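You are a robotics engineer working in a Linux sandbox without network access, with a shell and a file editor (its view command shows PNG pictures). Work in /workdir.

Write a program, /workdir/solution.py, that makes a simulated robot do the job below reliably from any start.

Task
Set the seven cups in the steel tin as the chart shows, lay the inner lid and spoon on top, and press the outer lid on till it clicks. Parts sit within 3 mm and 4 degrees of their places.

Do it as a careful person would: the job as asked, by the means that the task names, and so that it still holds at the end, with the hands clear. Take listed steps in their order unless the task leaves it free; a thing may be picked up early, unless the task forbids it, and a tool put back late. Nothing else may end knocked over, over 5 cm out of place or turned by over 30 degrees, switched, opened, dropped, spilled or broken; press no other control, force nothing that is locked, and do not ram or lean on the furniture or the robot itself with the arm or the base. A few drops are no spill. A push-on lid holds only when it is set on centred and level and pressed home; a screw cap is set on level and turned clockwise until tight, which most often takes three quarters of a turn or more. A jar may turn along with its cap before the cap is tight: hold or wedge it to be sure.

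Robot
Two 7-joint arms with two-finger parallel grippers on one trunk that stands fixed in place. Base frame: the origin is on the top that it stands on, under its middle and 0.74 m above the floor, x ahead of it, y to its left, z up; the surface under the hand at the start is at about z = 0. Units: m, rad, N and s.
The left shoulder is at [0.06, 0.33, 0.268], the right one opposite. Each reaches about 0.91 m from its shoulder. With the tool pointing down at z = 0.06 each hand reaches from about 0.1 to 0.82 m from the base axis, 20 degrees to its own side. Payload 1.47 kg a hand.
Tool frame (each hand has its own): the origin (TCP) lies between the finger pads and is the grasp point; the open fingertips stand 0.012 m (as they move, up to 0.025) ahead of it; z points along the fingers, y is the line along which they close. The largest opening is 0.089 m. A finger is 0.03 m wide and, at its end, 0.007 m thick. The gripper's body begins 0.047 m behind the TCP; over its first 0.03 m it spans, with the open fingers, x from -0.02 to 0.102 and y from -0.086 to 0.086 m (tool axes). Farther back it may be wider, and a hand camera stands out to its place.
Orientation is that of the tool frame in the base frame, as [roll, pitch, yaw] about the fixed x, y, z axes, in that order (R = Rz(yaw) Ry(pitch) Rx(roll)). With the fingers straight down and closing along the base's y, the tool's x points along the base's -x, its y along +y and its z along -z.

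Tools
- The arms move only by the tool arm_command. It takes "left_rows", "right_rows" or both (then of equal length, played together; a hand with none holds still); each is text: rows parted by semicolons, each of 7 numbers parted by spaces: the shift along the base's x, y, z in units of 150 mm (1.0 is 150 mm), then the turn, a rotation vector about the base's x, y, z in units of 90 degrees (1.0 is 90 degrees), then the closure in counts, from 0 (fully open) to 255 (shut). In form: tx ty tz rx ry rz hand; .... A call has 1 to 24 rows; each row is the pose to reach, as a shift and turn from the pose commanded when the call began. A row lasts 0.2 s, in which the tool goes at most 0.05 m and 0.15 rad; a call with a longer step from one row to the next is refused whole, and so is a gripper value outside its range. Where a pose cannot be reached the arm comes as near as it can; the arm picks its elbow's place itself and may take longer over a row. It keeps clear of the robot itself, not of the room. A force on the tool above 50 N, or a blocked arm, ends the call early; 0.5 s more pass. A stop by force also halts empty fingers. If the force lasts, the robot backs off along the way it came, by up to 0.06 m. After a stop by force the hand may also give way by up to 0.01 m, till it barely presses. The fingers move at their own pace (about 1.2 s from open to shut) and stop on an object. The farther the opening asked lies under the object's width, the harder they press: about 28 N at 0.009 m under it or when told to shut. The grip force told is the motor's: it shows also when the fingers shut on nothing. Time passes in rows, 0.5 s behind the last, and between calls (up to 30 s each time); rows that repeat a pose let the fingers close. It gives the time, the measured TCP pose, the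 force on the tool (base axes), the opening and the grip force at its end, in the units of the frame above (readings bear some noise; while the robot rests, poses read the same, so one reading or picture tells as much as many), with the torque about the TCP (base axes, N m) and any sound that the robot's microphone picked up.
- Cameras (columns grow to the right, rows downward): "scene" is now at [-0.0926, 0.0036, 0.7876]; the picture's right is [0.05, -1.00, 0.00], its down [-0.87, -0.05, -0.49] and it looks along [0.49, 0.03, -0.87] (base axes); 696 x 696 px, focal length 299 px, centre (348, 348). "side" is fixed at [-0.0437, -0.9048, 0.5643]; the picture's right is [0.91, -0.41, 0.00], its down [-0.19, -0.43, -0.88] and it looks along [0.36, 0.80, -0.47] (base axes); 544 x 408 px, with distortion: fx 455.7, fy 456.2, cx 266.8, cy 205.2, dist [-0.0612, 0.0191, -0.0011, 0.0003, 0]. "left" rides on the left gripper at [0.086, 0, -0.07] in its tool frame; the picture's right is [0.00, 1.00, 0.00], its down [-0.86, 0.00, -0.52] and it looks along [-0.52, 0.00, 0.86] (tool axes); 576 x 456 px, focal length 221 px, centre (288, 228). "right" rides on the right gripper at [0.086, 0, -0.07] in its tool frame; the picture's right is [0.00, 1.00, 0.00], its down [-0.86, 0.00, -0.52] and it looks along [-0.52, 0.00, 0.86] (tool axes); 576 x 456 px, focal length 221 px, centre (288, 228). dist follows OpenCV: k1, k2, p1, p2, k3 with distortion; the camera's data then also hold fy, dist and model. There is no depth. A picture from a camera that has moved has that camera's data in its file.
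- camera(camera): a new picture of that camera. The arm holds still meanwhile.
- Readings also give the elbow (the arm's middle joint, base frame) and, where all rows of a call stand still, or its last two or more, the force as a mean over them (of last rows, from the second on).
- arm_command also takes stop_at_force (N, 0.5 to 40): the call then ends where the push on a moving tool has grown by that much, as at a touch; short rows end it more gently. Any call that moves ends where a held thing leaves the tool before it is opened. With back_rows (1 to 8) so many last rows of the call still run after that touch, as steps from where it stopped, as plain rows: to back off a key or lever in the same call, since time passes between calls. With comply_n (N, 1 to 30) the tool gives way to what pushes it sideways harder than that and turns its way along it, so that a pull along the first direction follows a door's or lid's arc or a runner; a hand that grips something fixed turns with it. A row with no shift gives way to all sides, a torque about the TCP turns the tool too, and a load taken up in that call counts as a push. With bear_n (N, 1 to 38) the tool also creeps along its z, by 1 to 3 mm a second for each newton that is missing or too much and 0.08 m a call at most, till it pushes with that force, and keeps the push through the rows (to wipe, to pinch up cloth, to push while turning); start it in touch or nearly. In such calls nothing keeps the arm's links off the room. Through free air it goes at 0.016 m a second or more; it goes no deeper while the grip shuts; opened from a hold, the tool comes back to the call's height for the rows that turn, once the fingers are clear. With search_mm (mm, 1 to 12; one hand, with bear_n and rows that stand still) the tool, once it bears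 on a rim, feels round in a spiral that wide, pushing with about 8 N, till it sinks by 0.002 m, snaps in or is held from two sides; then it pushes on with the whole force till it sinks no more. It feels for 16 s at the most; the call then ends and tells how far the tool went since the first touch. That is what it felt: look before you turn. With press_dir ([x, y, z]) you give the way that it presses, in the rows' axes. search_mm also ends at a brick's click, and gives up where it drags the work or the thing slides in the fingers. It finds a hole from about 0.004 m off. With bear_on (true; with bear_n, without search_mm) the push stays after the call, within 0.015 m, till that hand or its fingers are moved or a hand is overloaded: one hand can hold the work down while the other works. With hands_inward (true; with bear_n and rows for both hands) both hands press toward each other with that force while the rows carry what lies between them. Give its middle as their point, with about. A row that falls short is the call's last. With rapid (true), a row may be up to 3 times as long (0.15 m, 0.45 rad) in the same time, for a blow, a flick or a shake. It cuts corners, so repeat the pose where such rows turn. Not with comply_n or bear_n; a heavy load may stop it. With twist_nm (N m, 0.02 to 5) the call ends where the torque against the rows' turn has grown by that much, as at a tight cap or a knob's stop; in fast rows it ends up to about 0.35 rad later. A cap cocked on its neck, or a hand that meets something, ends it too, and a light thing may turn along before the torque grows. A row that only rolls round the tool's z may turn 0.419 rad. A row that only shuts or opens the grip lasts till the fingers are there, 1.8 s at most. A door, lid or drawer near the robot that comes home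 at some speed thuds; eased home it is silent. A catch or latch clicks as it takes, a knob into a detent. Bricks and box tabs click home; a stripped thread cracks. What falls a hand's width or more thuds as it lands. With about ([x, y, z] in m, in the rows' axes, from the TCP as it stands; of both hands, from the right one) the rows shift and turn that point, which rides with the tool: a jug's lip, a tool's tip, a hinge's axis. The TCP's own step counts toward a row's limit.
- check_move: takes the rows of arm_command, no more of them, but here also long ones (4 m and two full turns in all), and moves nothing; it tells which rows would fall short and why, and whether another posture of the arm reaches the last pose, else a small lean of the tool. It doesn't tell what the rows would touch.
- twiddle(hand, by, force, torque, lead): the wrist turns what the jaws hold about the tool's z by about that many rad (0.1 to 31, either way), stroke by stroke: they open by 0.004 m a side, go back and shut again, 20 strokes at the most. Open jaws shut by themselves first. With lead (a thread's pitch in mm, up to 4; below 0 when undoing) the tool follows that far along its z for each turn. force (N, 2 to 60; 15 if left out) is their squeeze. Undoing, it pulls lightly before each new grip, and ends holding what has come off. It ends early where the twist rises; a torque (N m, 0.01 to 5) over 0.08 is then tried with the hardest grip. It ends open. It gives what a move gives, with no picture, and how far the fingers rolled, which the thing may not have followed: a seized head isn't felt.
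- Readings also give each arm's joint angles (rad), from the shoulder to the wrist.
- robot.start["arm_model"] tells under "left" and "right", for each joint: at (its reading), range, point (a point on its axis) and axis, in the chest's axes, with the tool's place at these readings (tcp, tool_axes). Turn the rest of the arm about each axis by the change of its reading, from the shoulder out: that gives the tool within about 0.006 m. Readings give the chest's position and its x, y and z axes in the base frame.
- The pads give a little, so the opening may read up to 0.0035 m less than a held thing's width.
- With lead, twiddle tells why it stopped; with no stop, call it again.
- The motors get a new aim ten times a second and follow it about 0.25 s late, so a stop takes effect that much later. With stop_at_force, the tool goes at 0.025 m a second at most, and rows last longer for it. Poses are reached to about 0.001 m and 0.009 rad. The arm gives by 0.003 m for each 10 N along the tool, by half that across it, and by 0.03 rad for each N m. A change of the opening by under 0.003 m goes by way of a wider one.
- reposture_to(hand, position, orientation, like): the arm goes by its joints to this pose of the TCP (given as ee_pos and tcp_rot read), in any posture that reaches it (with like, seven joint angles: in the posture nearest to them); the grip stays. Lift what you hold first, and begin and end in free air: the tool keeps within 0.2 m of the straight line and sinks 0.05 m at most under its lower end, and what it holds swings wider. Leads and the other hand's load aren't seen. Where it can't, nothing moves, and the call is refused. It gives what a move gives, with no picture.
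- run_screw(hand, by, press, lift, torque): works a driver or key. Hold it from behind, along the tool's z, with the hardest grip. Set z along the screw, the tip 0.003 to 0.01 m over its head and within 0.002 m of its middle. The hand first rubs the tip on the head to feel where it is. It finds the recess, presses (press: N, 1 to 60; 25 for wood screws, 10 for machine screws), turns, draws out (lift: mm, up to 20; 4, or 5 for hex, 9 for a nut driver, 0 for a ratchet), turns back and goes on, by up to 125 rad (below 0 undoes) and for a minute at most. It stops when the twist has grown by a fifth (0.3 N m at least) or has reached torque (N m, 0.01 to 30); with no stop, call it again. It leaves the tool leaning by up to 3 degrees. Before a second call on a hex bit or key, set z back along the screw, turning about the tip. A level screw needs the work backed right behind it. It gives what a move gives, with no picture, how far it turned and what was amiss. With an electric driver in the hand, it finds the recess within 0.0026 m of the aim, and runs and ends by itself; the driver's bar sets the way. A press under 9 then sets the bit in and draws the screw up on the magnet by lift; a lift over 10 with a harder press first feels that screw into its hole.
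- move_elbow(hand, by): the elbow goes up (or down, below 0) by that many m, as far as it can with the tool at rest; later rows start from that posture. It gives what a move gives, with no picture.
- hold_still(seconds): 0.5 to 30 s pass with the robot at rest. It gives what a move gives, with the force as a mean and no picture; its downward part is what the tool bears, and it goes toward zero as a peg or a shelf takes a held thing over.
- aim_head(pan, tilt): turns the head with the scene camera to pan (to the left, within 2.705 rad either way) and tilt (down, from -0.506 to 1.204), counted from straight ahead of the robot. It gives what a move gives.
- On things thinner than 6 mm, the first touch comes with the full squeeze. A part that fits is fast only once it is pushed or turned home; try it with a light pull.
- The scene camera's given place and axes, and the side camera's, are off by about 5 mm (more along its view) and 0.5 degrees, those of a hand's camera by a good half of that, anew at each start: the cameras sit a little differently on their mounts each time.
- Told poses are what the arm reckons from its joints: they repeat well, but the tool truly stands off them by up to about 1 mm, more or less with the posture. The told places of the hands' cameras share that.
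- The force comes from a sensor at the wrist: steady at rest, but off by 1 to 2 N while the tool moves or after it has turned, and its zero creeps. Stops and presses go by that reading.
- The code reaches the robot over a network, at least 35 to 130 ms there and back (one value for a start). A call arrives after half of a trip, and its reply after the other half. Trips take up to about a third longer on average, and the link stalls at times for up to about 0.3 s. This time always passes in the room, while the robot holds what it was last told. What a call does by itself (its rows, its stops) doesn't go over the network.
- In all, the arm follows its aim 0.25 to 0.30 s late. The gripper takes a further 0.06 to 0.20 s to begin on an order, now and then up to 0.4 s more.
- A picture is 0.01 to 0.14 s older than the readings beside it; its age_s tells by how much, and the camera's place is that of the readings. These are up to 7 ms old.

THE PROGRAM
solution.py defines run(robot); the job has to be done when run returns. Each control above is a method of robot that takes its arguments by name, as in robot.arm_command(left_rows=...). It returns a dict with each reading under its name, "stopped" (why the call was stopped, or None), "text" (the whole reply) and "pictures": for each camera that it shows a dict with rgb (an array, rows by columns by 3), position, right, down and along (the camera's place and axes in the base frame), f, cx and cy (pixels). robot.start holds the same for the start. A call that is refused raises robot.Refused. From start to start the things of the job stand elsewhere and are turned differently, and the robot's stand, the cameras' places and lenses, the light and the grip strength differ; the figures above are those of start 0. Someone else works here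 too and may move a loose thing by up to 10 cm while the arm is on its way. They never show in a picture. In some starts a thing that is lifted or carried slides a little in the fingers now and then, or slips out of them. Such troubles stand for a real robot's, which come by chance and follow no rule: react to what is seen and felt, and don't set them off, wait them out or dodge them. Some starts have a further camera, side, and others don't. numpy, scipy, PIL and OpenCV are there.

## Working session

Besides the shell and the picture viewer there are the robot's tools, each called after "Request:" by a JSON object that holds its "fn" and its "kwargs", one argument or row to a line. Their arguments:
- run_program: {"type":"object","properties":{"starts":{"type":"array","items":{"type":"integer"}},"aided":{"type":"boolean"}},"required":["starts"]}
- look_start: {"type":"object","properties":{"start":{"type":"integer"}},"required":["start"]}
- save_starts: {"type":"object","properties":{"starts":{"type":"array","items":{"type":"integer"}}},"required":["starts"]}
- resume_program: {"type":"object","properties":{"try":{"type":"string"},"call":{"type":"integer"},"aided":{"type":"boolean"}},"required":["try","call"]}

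Start 0 reads:
time_s: 0.0
left_ee_pos: [0.3854, 0.069, 0.3346]
left_tcp_rot: [3.141, 0.0, 3.141]
left_wrist_force: [0.0, 0.0, 0.0]
left_wrist_torque: [0.0, 0.0, 0.0]
left_gripper_width: 0.0888
left_gripper_force: 0.1
left_joint angles: [0.698, -0.209, -0.019, 1.957, -0.005, 1.395, -2.461]
left_elbow: [0.053, 0.3368, 0.566]
right_ee_pos: [0.4088, -0.3428, 0.2769]
right_tcp_rot: [3.141, -0.002, -3.14]
right_wrist_force: [0.0, 0.0, 0.0]
right_wrist_torque: [0.0, 0.0, 0.0]
right_gripper_width: 0.0888
right_gripper_force: 0.0
right_joint angles: [-0.955, -0.621, 0.728, 2.3, 0.407, 1.353, 2.717]
right_elbow: [0.008, -0.1971, 0.5288]
chest position: [-0.0, -0.0, 0.268]
chest axes: [[1.0, 0.0004, 0.0], [-0.0004, 1.0, 0.0], [0.0, 0.0, 1.0]]
head pan, tilt: [0.054, 1.061]
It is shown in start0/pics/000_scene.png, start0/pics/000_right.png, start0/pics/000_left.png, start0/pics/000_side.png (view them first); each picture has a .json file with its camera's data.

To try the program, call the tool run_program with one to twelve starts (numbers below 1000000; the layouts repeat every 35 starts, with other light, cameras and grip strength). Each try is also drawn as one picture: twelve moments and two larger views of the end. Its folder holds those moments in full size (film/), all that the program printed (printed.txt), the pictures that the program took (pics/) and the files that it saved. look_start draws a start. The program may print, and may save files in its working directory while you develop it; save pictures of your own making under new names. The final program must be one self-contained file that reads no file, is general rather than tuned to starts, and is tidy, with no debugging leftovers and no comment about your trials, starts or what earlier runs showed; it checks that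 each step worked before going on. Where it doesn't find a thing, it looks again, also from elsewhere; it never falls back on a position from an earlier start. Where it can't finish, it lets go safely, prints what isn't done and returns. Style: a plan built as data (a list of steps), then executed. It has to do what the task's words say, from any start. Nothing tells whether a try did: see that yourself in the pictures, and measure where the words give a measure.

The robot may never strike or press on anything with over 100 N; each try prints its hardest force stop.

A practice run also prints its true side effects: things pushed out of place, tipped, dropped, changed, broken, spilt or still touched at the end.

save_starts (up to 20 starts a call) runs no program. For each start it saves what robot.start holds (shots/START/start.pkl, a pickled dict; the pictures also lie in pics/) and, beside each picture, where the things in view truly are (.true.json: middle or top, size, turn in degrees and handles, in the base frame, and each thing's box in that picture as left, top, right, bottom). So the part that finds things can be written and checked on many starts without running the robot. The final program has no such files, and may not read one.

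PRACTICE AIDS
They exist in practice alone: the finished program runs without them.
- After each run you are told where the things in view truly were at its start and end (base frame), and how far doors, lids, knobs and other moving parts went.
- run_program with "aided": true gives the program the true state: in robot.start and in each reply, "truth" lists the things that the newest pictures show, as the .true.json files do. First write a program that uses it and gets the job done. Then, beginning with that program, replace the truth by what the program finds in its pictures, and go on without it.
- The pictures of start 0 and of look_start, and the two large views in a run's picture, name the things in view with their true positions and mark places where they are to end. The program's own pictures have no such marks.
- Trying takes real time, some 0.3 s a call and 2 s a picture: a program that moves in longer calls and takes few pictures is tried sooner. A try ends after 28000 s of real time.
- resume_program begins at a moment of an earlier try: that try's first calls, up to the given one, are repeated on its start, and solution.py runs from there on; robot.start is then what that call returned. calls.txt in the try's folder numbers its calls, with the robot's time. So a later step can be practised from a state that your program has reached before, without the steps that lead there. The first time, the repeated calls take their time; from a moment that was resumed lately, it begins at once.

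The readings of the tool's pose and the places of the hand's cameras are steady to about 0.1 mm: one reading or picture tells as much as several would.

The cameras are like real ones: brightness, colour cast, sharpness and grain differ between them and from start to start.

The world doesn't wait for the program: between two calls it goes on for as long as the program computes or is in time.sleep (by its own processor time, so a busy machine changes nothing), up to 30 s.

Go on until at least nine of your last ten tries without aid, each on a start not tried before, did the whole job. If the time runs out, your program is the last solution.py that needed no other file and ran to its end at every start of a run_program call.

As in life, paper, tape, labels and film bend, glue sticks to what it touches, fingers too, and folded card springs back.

```bash
cd /workdir; ls -laR . | head -60; for f in start0/pics/*.json; do echo $f; cat $f; echo; done; nproc; free -g; python3 -c "import cv2, scipy, numpy; print(cv2.__version__, scipy.__version__, numpy.__version__)"
```

```text
.:
total 16
drwxr-xr-x  4 agent agent 4096 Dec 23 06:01 .
drwxr-xr-x 22 root  root  4096 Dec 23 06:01 ..
drwxr-xr-x  2 agent agent 4096 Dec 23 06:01 pics
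drwxr-xr-x  3 agent agent 4096 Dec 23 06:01 start0

./pics:
total 8
drwxr-xr-x 2 agent agent 4096 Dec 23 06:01 .
drwxr-xr-x 4 agent agent 4096 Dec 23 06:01 ..

./start0:
total 12
drwxr-xr-x 3 agent agent 4096 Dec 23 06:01 .
drwxr-xr-x 4 agent agent 4096 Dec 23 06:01 ..
drwxr-xr-x 2 agent agent 4096 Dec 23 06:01 pics

./start0/pics:
total 1812
drwxr-xr-x 2 agent agent   4096 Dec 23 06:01 .
drwxr-xr-x 3 agent agent   4096 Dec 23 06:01 ..
-rw-r--r-- 1 agent agent    196 Jan  1  1970 000_left.json
-rw-r--r-- 1 agent agent 376446 Jan  1  1970 000_left.png
-rw-r--r-- 1 agent agent    197 Jan  1  1970 000_right.json
-rw-r--r-- 1 agent agent 421127 Jan  1  1970 000_right.png
-rw-r--r-- 1 agent agent    199 Jan  1  1970 000_scene.json
-rw-r--r-- 1 agent agent 667795 Jan  1  1970 000_scene.png
-rw-r--r-- 1 agent agent    277 Jan  1  1970 000_side.json
-rw-r--r-- 1 agent agent 359717 Jan  1  1970 000_side.png
start0/pics/000_left.json
{"position": [0.299, 0.0687, 0.4045], "right": [-0.0004, 1.0, -0.0006], "down": [0.8564, 0.0007, 0.5164], "along": [0.5164, -0.0004, -0.8564], "f": 221.4, "cx": 288.0, "cy": 228.0, "age_s": 0.044}
start0/pics/000_right.json
{"position": [0.3232, -0.3429, 0.3472], "right": [-0.0025, 1.0, -0.0018], "down": [0.8573, 0.0031, 0.5148], "along": [0.5148, -0.0002, -0.8573], "f": 221.4, "cx": 288.0, "cy": 228.0, "age_s": 0.04}
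start0/pics/000_scene.json
{"position": [-0.0926, 0.0036, 0.7876], "right": [0.0546, -0.9985, 0.0], "down": [-0.8715, -0.0476, -0.4881], "along": [0.4874, 0.0266, -0.8728], "f": 299.0, "cx": 348.0, "cy": 348.0, "age_s": 0.046}
start0/pics/000_side.json
{"position": [-0.0437, -0.9048, 0.5643], "right": [0.9134, -0.407, 0.0], "down": [-0.1932, -0.4336, -0.8802], "along": [0.3583, 0.804, -0.4747], "f": 455.7, "cx": 266.8, "cy": 205.2, "fy": 456.2, "dist": [-0.0612, 0.0191, -0.0011, 0.0003, 0], "model": "radial", "age_s": 0.093}
2
               total        used        free      shared  buff/cache   available
Mem:               3           0           3           0           0           3
Swap:              0           0           0
4.12.0 1.16.1 2.3.5
```

View /workdir/start0/pics/000_scene.png

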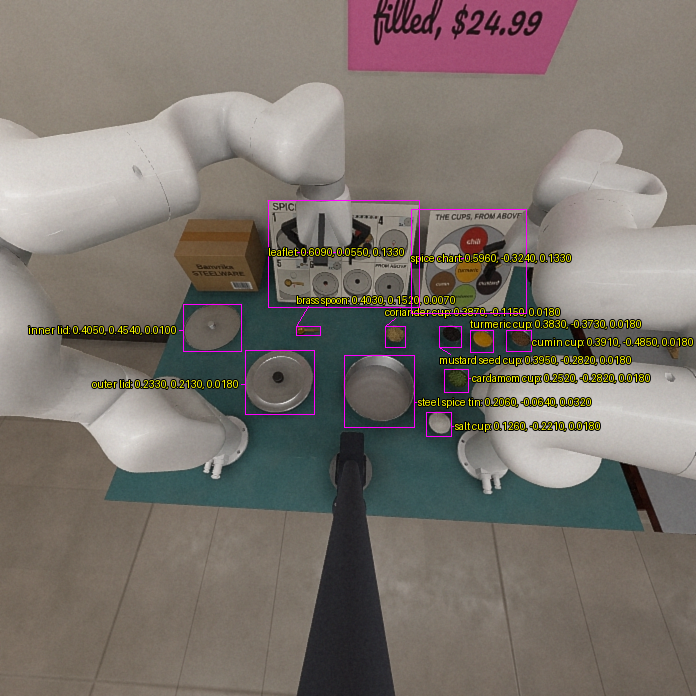

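View /workdir/start0/pics/000_right.png

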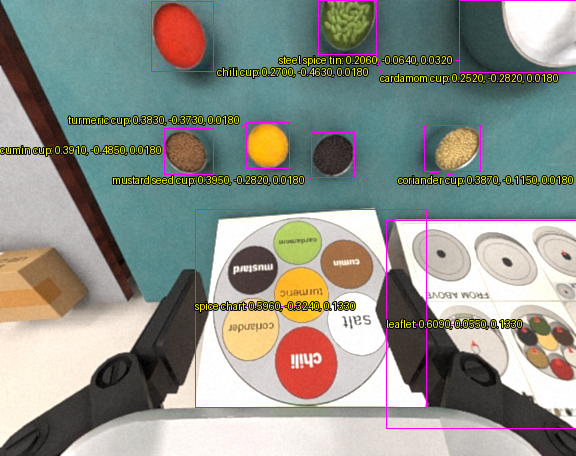

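View /workdir/start0/pics/000_left.png

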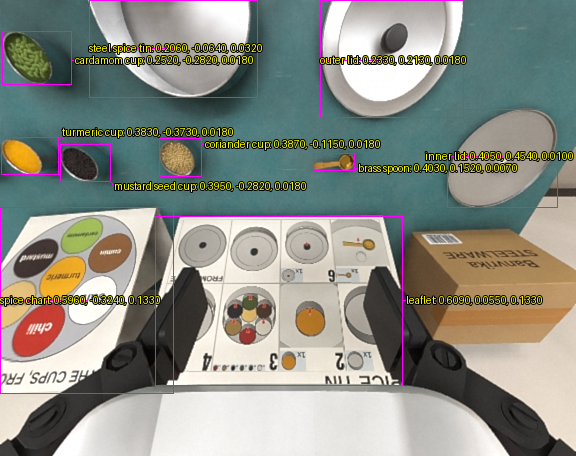

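View /workdir/start0/pics/000_side.png

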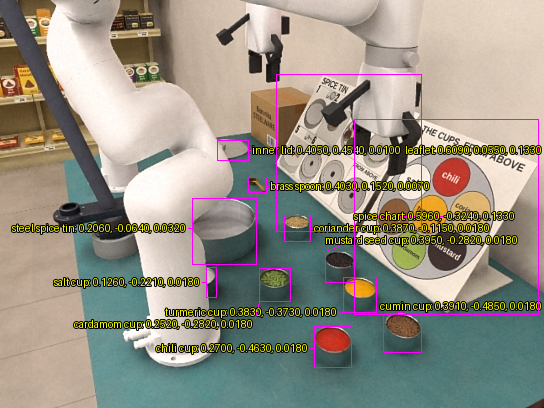

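Request:
{"fn": "save_starts", "kwargs": {
  "starts": [0,1,2,3,4,5,6,7,8,9,10,11,12,13,14,15,16,17,18,19]
}}

```text
shots/0: start.pkl, pics/000_scene.true.json, pics/000_right.true.json, pics/000_left.true.json, pics/000_side.true.json
shots/1: start.pkl, pics/000_scene.true.json, pics/000_right.true.json, pics/000_left.true.json, pics/000_side.true.json
shots/2: start.pkl, pics/000_scene.true.json, pics/000_right.true.json, pics/000_left.true.json, pics/000_side.true.json
shots/3: start.pkl, pics/000_scene.true.json, pics/000_right.true.json, pics/000_left.true.json, pics/000_side.true.json
shots/4: start.pkl, pics/000_scene.true.json, pics/000_right.true.json, pics/000_left.true.json, pics/000_side.true.json
shots/5: start.pkl, pics/000_scene.true.json, pics/000_right.true.json, pics/000_left.true.json, pics/000_side.true.json
shots/6: start.pkl, pics/000_scene.true.json, pics/000_right.true.json, pics/000_left.true.json, pics/000_side.true.json
shots/7: start.pkl, pics/000_scene.true.json, pics/000_right.true.json, pics/000_left.true.json, pics/000_side.true.json
shots/8: start.pkl, pics/000_scene.true.json, pics/000_right.true.json, pics/000_left.true.json, pics/000_side.true.json
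shots/9: start.pkl, pics/000_scene.true.json, pics/000_right.true.json, pics/000_left.true.json, pics/000_side.true.json
shots/10: start.pkl, pics/000_scene.true.json, pics/000_right.true.json, pics/000_left.true.json, pics/000_side.true.json
shots/11: start.pkl, pics/000_scene.true.json, pics/000_right.true.json, pics/000_left.true.json, pics/000_side.true.json
shots/12: start.pkl, pics/000_scene.true.json, pics/000_right.true.json, pics/000_left.true.json, pics/000_side.true.json
shots/13: start.pkl, pics/000_scene.true.json, pics/000_right.true.json, pics/000_left.true.json, pics/000_side.true.json
shots/14: start.pkl, pics/000_scene.true.json, pics/000_right.true.json, pics/000_left.true.json, pics/000_side.true.json
shots/15: start.pkl, pics/000_scene.true.json, pics/000_right.true.json, pics/000_left.true.json, pics/000_side.true.json
shots/16: start.pkl, pics/000_scene.true.json, pics/000_right.true.json, pics/000_left.true.json, pics/000_side.true.json
shots/17: start.pkl, pics/000_scene.true.json, pics/000_right.true.json, pics/000_left.true.json, pics/000_side.true.json
shots/18: start.pkl, pics/000_scene.true.json, pics/000_right.true.json, pics/000_left.true.json, pics/000_side.true.json
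shots/19: start.pkl, pics/000_scene.true.json, pics/000_right.true.json, pics/000_left.true.json, pics/000_side.true.json
```

```bash
cd /workdir; ls -R shots/0 shots/1; for f in shots/0/pics/*.true.json; do echo $f; cat $f; echo; done; python3 -c "
import pickle
s=pickle.load(open('shots/0/start.pkl','rb'))
for k,v in s.items():
    if k=='pictures':
        for c,p in v.items(): print(c,{a:(b.shape if a=='rgb' else b) for a,b in p.items()})
    else: print(k,':',v)
"
```

```text
shots/0:
pics
start.pkl

shots/0/pics:
000_left.json
000_left.png
000_left.true.json
000_right.json
000_right.png
000_right.true.json
000_scene.json
000_scene.png
000_scene.true.json
000_side.json
000_side.png
000_side.true.json

shots/1:
pics
start.pkl

shots/1/pics:
000_left.json
000_left.png
000_left.true.json
000_right.json
000_right.png
000_right.true.json
000_scene.json
000_scene.png
000_scene.true.json
000_side.json
000_side.png
000_side.true.json
shots/0/pics/000_left.true.json
{"time_s": 0.0, "things": [{"name": "steel spice tin", "centre": [0.206, -0.064, 0.032], "size": [0.185, 0.185, 0.063], "yaw": -94.0, "tilt": 0, "foot_top_z": [0.0, 0.063], "box": [89, 0, 257, 97]}, {"name": "turmeric cup", "centre": [0.383, -0.373, 0.018], "size": [0.057, 0.057, 0.036], "yaw": 72.0, "tilt": 0, "foot_top_z": [0.0, 0.036], "box": [1, 137, 58, 174]}, {"name": "chili cup", "centre": [0.27, -0.463, 0.018], "size": [0.057, 0.057, 0.036], "yaw": 83.0, "tilt": 0, "foot_top_z": [0.0, 0.036]}, {"name": "coriander cup", "centre": [0.387, -0.115, 0.018], "size": [0.057, 0.057, 0.036], "yaw": -74.0, "tilt": 0, "foot_top_z": [0.0, 0.036], "box": [159, 138, 201, 176]}, {"name": "mustard seed cup", "centre": [0.395, -0.282, 0.018], "size": [0.057, 0.057, 0.036], "yaw": -111.0, "tilt": 0, "foot_top_z": [0.0, 0.036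], "box": [60, 144, 110, 181]}, {"name": "cardamom cup", "centre": [0.252, -0.282, 0.018], "size": [0.057, 0.057, 0.036], "yaw": -81.0, "tilt": 0, "foot_top_z": [0.0, 0.036], "box": [2, 31, 71, 84]}, {"name": "cumin cup", "centre": [0.391, -0.485, 0.018], "size": [0.057, 0.057, 0.036], "yaw": 17.0, "tilt": 0, "foot_top_z": [0.0, 0.036]}, {"name": "salt cup", "centre": [0.126, -0.221, 0.018], "size": [0.057, 0.057, 0.036], "yaw": -51.0, "tilt": 0, "foot_top_z": [0.0, 0.036]}, {"name": "inner lid", "centre": [0.405, 0.454, 0.01], "size": [0.175, 0.175, 0.019], "yaw": -62.0, "tilt": 0, "foot_top_z": [0.0, 0.019], "box": [447, 109, 557, 207]}, {"name": "brass spoon", "centre": [0.403, 0.152, 0.007], "size": [0.072, 0.027, 0.013], "yaw": -80.0, "tilt": 0, "foot_top_z": [0.0, 0.013], "box": [313, 153, 354, 170]}, {"name": "outer lid", "centre": [0.233, 0.213, 0.018], "size": [0.194, 0.194, 0.035], "yaw": -88.0, "tilt": 0, "foot_top_z": [0.0, 0.035], "box": [320, 0, 463, 117]}, {"name": "spice chart", "centre": [0.596, -0.324, 0.133], "size": [0.27, 0.193, 0.265], "yaw": -85.0, "tilt": 0, "foot_top_z": [0.0, 0.265], "box": [0, 207, 173, 393]}, {"name": "leaflet", "centre": [0.609, 0.055, 0.133], "size": [0.42, 0.193, 0.265], "yaw": -90.0, "tilt": 0, "foot_top_z": [0.0, 0.265], "box": [155, 216, 402, 385]}]}
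shots/0/pics/000_right.true.json
{"time_s": 0.0, "things": [{"name": "steel spice tin", "centre": [0.206, -0.064, 0.032], "size": [0.185, 0.185, 0.063], "yaw": -94.0, "tilt": 0, "foot_top_z": [0.0, 0.063], "box": [459, 0, 576, 72]}, {"name": "turmeric cup", "centre": [0.383, -0.373, 0.018], "size": [0.057, 0.057, 0.036], "yaw": 72.0, "tilt": 0, "foot_top_z": [0.0, 0.036], "box": [246, 122, 289, 168]}, {"name": "chili cup", "centre": [0.27, -0.463, 0.018], "size": [0.057, 0.057, 0.036], "yaw": 83.0, "tilt": 0, "foot_top_z": [0.0, 0.036], "box": [151, 1, 213, 71]}, {"name": "coriander cup", "centre": [0.387, -0.115, 0.018], "size": [0.057, 0.057, 0.036], "yaw": -74.0, "tilt": 0, "foot_top_z": [0.0, 0.036], "box": [424, 125, 480, 171]}, {"name": "mustard seed cup", "centre": [0.395, -0.282, 0.018], "size": [0.057, 0.057, 0.036], "yaw": -111.0, "tilt": 0, "foot_top_z": [0.0, 0.036], "box": [311, 132, 354, 177]}, {"name": "cardamom cup", "centre": [0.252, -0.282, 0.018], "size": [0.057, 0.057, 0.036], "yaw": -81.0, "tilt": 0, "foot_top_z": [0.0, 0.036], "box": [318, 0, 376, 54]}, {"name": "cumin cup", "centre": [0.391, -0.485, 0.018], "size": [0.057, 0.057, 0.036], "yaw": 17.0, "tilt": 0, "foot_top_z": [0.0, 0.036], "box": [164, 128, 213, 174]}, {"name": "salt cup", "centre": [0.126, -0.221, 0.018], "size": [0.057, 0.057, 0.036], "yaw": -51.0, "tilt": 0, "foot_top_z": [0.0, 0.036]}, {"name": "inner lid", "centre": [0.405, 0.454, 0.01], "size": [0.175, 0.175, 0.019], "yaw": -62.0, "tilt": 0, "foot_top_z": [0.0, 0.019]}, {"name": "brass spoon", "centre": [0.403, 0.152, 0.007], "size": [0.072, 0.027, 0.013], "yaw": -80.0, "tilt": 0, "foot_top_z": [0.0, 0.013]}, {"name": "outer lid", "centre": [0.233, 0.213, 0.018], "size": [0.194, 0.194, 0.035], "yaw": -88.0, "tilt": 0, "foot_top_z":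 [0.0, 0.035]}, {"name": "spice chart", "centre": [0.596, -0.324, 0.133], "size": [0.27, 0.193, 0.265], "yaw": -85.0, "tilt": 0, "foot_top_z": [0.0, 0.265], "box": [195, 209, 426, 407]}, {"name": "leaflet", "centre": [0.609, 0.055, 0.133], "size": [0.42, 0.193, 0.265], "yaw": -90.0, "tilt": 0, "foot_top_z": [0.0, 0.265], "box": [386, 220, 576, 428]}]}
shots/0/pics/000_scene.true.json
{"time_s": 0.0, "things": [{"name": "steel spice tin", "centre": [0.206, -0.064, 0.032], "size": [0.185, 0.185, 0.063], "yaw": -94.0, "tilt": 0, "foot_top_z": [0.0, 0.063], "box": [344, 355, 414, 427]}, {"name": "turmeric cup", "centre": [0.383, -0.373, 0.018], "size": [0.057, 0.057, 0.036], "yaw": 72.0, "tilt": 0, "foot_top_z": [0.0, 0.036], "box": [470, 330, 493, 352]}, {"name": "chili cup", "centre": [0.27, -0.463, 0.018], "size": [0.057, 0.057, 0.036], "yaw": 83.0, "tilt": 0, "foot_top_z": [0.0, 0.036]}, {"name": "coriander cup", "centre": [0.387, -0.115, 0.018], "size": [0.057, 0.057, 0.036], "yaw": -74.0, "tilt": 0, "foot_top_z": [0.0, 0.036], "box": [385, 326, 405, 347]}, {"name": "mustard seed cup", "centre": [0.395, -0.282, 0.018], "size": [0.057, 0.057, 0.036], "yaw": -111.0, "tilt": 0, "foot_top_z": [0.0, 0.036], "box": [439, 326, 461, 347]}, {"name": "cardamom cup", "centre": [0.252, -0.282, 0.018], "size": [0.057, 0.057, 0.036], "yaw": -81.0, "tilt": 0, "foot_top_z": [0.0, 0.036], "box": [444, 369, 468, 392]}, {"name": "cumin cup", "centre": [0.391, -0.485, 0.018], "size": [0.057, 0.057, 0.036], "yaw": 17.0, "tilt": 0, "foot_top_z": [0.0, 0.036], "box": [506, 330, 531, 351]}, {"name": "salt cup", "centre": [0.126, -0.221, 0.018], "size": [0.057, 0.057, 0.036], "yaw": -51.0, "tilt": 0, "foot_top_z": [0.0, 0.036], "box": [426, 412, 451, 436]}, {"name": "inner lid", "centre": [0.405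, 0.454, 0.01], "size": [0.175, 0.175, 0.019], "yaw": -62.0, "tilt": 0, "foot_top_z": [0.0, 0.019], "box": [183, 304, 241, 351]}, {"name": "brass spoon", "centre": [0.403, 0.152, 0.007], "size": [0.072, 0.027, 0.013], "yaw": -80.0, "tilt": 0, "foot_top_z": [0.0, 0.013], "box": [296, 326, 320, 335]}, {"name": "outer lid", "centre": [0.233, 0.213, 0.018], "size": [0.194, 0.194, 0.035], "yaw": -88.0, "tilt": 0, "foot_top_z": [0.0, 0.035], "box": [245, 350, 314, 414]}, {"name": "spice chart", "centre": [0.596, -0.324, 0.133], "size": [0.27, 0.193, 0.265], "yaw": -85.0, "tilt": 0, "foot_top_z": [0.0, 0.265], "box": [411, 209, 526, 313]}, {"name": "leaflet", "centre": [0.609, 0.055, 0.133], "size": [0.42, 0.193, 0.265], "yaw": -90.0, "tilt": 0, "foot_top_z": [0.0, 0.265], "box": [268, 200, 419, 307]}]}
shots/0/pics/000_side.true.json
{"time_s": 0.0, "things": [{"name": "steel spice tin", "centre": [0.206, -0.064, 0.032], "size": [0.185, 0.185, 0.063], "yaw": -94.0, "tilt": 0, "foot_top_z": [0.0, 0.063], "box": [192, 198, 256, 264]}, {"name": "turmeric cup", "centre": [0.383, -0.373, 0.018], "size": [0.057, 0.057, 0.036], "yaw": 72.0, "tilt": 0, "foot_top_z": [0.0, 0.036], "box": [343, 277, 376, 312]}, {"name": "chili cup", "centre": [0.27, -0.463, 0.018], "size": [0.057, 0.057, 0.036], "yaw": 83.0, "tilt": 0, "foot_top_z": [0.0, 0.036], "box": [314, 326, 351, 367]}, {"name": "coriander cup", "centre": [0.387, -0.115, 0.018], "size": [0.057, 0.057, 0.036], "yaw": -74.0, "tilt": 0, "foot_top_z": [0.0, 0.036], "box": [284, 215, 310, 241]}, {"name": "mustard seed cup", "centre": [0.395, -0.282, 0.018], "size": [0.057, 0.057, 0.036], "yaw": -111.0, "tilt": 0, "foot_top_z": [0.0, 0.036], "box": [325, 251, 354, 282]}, {"name": "cardamom cup", "centre": [0.252, -0.282, 0.018], "size":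 [0.057, 0.057, 0.036], "yaw": -81.0, "tilt": 0, "foot_top_z": [0.0, 0.036], "box": [259, 268, 290, 301]}, {"name": "cumin cup", "centre": [0.391, -0.485, 0.018], "size": [0.057, 0.057, 0.036], "yaw": 17.0, "tilt": 0, "foot_top_z": [0.0, 0.036], "box": [383, 314, 421, 352]}, {"name": "salt cup", "centre": [0.126, -0.221, 0.018], "size": [0.057, 0.057, 0.036], "yaw": -51.0, "tilt": 0, "foot_top_z": [0.0, 0.036], "box": [206, 267, 216, 297]}, {"name": "inner lid", "centre": [0.405, 0.454, 0.01], "size": [0.175, 0.175, 0.019], "yaw": -62.0, "tilt": 0, "foot_top_z": [0.0, 0.019], "box": [217, 140, 248, 160]}, {"name": "brass spoon", "centre": [0.403, 0.152, 0.007], "size": [0.072, 0.027, 0.013], "yaw": -80.0, "tilt": 0, "foot_top_z": [0.0, 0.013], "box": [248, 177, 266, 192]}, {"name": "outer lid", "centre": [0.233, 0.213, 0.018], "size": [0.194, 0.194, 0.035], "yaw": -88.0, "tilt": 0, "foot_top_z": [0.0, 0.035]}, {"name": "spice chart", "centre": [0.596, -0.324, 0.133], "size": [0.27, 0.193, 0.265], "yaw": -85.0, "tilt": 0, "foot_top_z": [0.0, 0.265], "box": [354, 119, 538, 314]}, {"name": "leaflet", "centre": [0.609, 0.055, 0.133], "size": [0.42, 0.193, 0.265], "yaw": -90.0, "tilt": 0, "foot_top_z": [0.0, 0.265], "box": [276, 74, 421, 231]}]}
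stopped : None
text : time_s: 0.0
left_ee_pos: [0.3854, 0.069, 0.3346]
left_tcp_rot: [3.141, 0.0, 3.141]
left_wrist_force: [0.0, 0.0, 0.0]
left_wrist_torque: [0.0, 0.0, 0.0]
left_gripper_width: 0.0888
left_gripper_force: 0.1
left_joint angles: [0.698, -0.209, -0.019, 1.957, -0.005, 1.395, -2.461]
left_elbow: [0.053, 0.3368, 0.566]
right_ee_pos: [0.4088, -0.3428, 0.2769]
right_tcp_rot: [3.141, -0.002, -3.14]
right_wrist_force: [0.0, 0.0, 0.0]
right_wrist_torque: [0.0, 0.0, 0.0]
right_gripper_width: 0.0888
right_gripper_force: 0.0
right_joint angles: [-0.955, -0.621, 0.728, 2.3, 0.407, 1.353, 2.717]
right_elbow: [0.008, -0.1971, 0.5288]
chest position: [-0.0, -0.0, 0.268]
chest axes: [[1.0, 0.0004, 0.0], [-0.0004, 1.0, 0.0], [0.0, 0.0, 1.0]]
head pan, tilt: [0.054, 1.061]
time_s : 0.0
left_ee_pos : [0.3854, 0.069, 0.3346]
left_tcp_rot : [3.141, 0.0, 3.141]
left_wrist_force : [0.0, 0.0, 0.0]
left_wrist_torque : [0.0, 0.0, 0.0]
left_gripper_width : 0.0888
left_gripper_force : 0.1
left_joint angles : [0.698, -0.209, -0.019, 1.957, -0.005, 1.395, -2.461]
left_elbow : [0.053, 0.3368, 0.566]
right_ee_pos : [0.4088, -0.3428, 0.2769]
right_tcp_rot : [3.141, -0.002, -3.14]
right_wrist_force : [0.0, 0.0, 0.0]
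right_wrist_torque : [0.0, 0.0, 0.0]
right_gripper_width : 0.0888
right_gripper_force : 0.0
right_joint angles : [-0.955, -0.621, 0.728, 2.3, 0.407, 1.353, 2.717]
right_elbow : [0.008, -0.1971, 0.5288]
chest position : [-0.0, -0.0, 0.268]
chest axes : [[1.0, 0.0004, 0.0], [-0.0004, 1.0, 0.0], [0.0, 0.0, 1.0]]
head pan, tilt : [0.054, 1.061]
scene {'position': array([-0.0926,  0.0036,  0.7876]), 'right': array([ 0.0546, -0.9985,  0.    ]), 'down': array([-0.8715, -0.0476, -0.4881]), 'along': array([ 0.4874,  0.0266, -0.8728]), 'f': 299.0, 'cx': 348.0, 'cy': 348.0, 'age_s': 0.046, 'rgb': (696, 696, 3)}
right {'position': array([ 0.3232, -0.3429,  0.3472]), 'right': array([-0.0025,  1.    , -0.0018]), 'down': array([0.8573, 0.0031, 0.5148]), 'along': array([ 5.148e-01, -2.000e-04, -8.573e-01]), 'f': 221.4, 'cx': 288.0, 'cy': 228.0, 'age_s': 0.04, 'rgb': (456, 576, 3)}
left {'position': array([0.299 , 0.0687, 0.4045]), 'right': array([-4.e-04,  1.e+00, -6.e-04]), 'down': array([8.564e-01, 7.000e-04, 5.164e-01]), 'along': array([ 5.164e-01, -4.000e-04, -8.564e-01]), 'f': 221.4, 'cx': 288.0, 'cy': 228.0, 'age_s': 0.044, 'rgb': (456, 576, 3)}
side {'position': array([-0.0437, -0.9048,  0.5643]), 'right': array([ 0.9134, -0.407 ,  0.    ]), 'down': array([-0.1932, -0.4336, -0.8802]), 'along': array([ 0.3583,  0.804 , -0.4747]), 'f': 455.7, 'cx': 266.8, 'cy': 205.2, 'fy': 456.2, 'dist': array([-0.0612,  0.0191, -0.0011,  0.0003,  0.    ]), 'model': 'radial', 'age_s': 0.093, 'rgb': (408, 544, 3)}
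arm_model : {'left': {'at': [0.69761, -0.20874, -0.01885, 1.95686, -0.00436, 1.39382, -2.46161], 'range': [[-3.05433, 3.05433], [-2.02458, 2.05949], [-3.05433, 3.05433], [-0.05236, 3.15905], [-3.05433, 3.05433], [-1.65806, 3.10669], [-3.05433, 3.05433]], 'point': [[0.06, 0.33, 0.0], [0.06, 0.33, 0.0], [0.0135, 0.369, 0.2867], [0.0535, 0.3368, 0.2976], [0.3264, 0.1164, 0.3134], [0.3264, 0.1164, 0.3134], [0.3855, 0.0687, 0.2164]], 'axis': [[0.0, 0.0, -1.0], [0.6424, 0.7664, 0.0], [0.1588, -0.1331, -0.9783], [0.6282, 0.778, -0.0039], [-0.7654, 0.6189, 0.1764], [0.6288, 0.7776, 0.0004], [-0.0001, -0.0005, 1.0]], 'slides': [False, False, False, False, False, False, False], 'tcp': [0.3855, 0.0688, 0.0666], 'tool_axes': [[-1.0, 0.0, -0.0001], [0.0, 1.0, 0.0005], [0.0001, 0.0005, -1.0]]}, 'right': {'at': [-0.95417, -0.62151, 0.7271, 2.30052, 0.40614, 1.35298, 2.71818], 'range': [[-3.05433, 3.05433], [-2.02458, 2.05949], [-3.05433, 3.05433], [-0.05236, 3.15905], [-3.05433, 3.05433], [-1.65806, 3.10669], [-3.05433, 3.05433]], 'point': [[0.06, -0.33, 0.0], [0.06, -0.33, 0.0], [-0.0387, -0.1908, 0.2383], [0.0083, -0.1967, 0.2611], [0.34, -0.3118, 0.2559], [0.34, -0.3118, 0.2559], [0.4091, -0.3429, 0.1588]], 'axis': [[0.0, 0.0, 1.0], [0.8158, 0.5783, 0.0], [-0.3367, 0.475, 0.813], [0.2969, 0.873, -0.387], [0.8905, -0.3994, -0.2178], [0.4089, 0.9126, -0.0015], [-0.0021, -0.0007, -1.0]], 'slides': [False, False, False, False, False, False, False], 'tcp': [0.4088, -0.343, 0.009], 'tool_axes': [[-1.0, -0.0021, 0.0021], [-0.0021, 1.0, -0.0007], [-0.0021, -0.0007, -1.0]]}}
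```

Request:
{"fn": "save_starts", "kwargs": {
  "starts": [20,21,22,23,24,25,26,27,28,29,30,31,32,33,34]
}}

```text
shots/20: start.pkl, pics/000_scene.true.json, pics/000_right.true.json, pics/000_left.true.json, pics/000_side.true.json
shots/21: start.pkl, pics/000_scene.true.json, pics/000_right.true.json, pics/000_left.true.json, pics/000_side.true.json
shots/22: start.pkl, pics/000_scene.true.json, pics/000_right.true.json, pics/000_left.true.json, pics/000_side.true.json
shots/23: start.pkl, pics/000_scene.true.json, pics/000_right.true.json, pics/000_left.true.json, pics/000_side.true.json
shots/24: start.pkl, pics/000_scene.true.json, pics/000_right.true.json, pics/000_left.true.json, pics/000_side.true.json
shots/25: start.pkl, pics/000_scene.true.json, pics/000_right.true.json, pics/000_left.true.json, pics/000_side.true.json
shots/26: start.pkl, pics/000_scene.true.json, pics/000_right.true.json, pics/000_left.true.json, pics/000_side.true.json
shots/27: start.pkl, pics/000_scene.true.json, pics/000_right.true.json, pics/000_left.true.json, pics/000_side.true.json
shots/28: start.pkl, pics/000_scene.true.json, pics/000_right.true.json, pics/000_left.true.json, pics/000_side.true.json
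shots/29: start.pkl, pics/000_scene.true.json, pics/000_right.true.json, pics/000_left.true.json, pics/000_side.true.json
shots/30: start.pkl, pics/000_scene.true.json, pics/000_right.true.json, pics/000_left.true.json, pics/000_side.true.json
shots/31: start.pkl, pics/000_scene.true.json, pics/000_right.true.json, pics/000_left.true.json, pics/000_side.true.json
shots/32: start.pkl, pics/000_scene.true.json, pics/000_right.true.json, pics/000_left.true.json, pics/000_side.true.json
shots/33: start.pkl, pics/000_scene.true.json, pics/000_right.true.json, pics/000_left.true.json, pics/000_side.true.json
shots/34: start.pkl, pics/000_scene.true.json, pics/000_right.true.json, pics/000_left.true.json, pics/000_side.true.json
```

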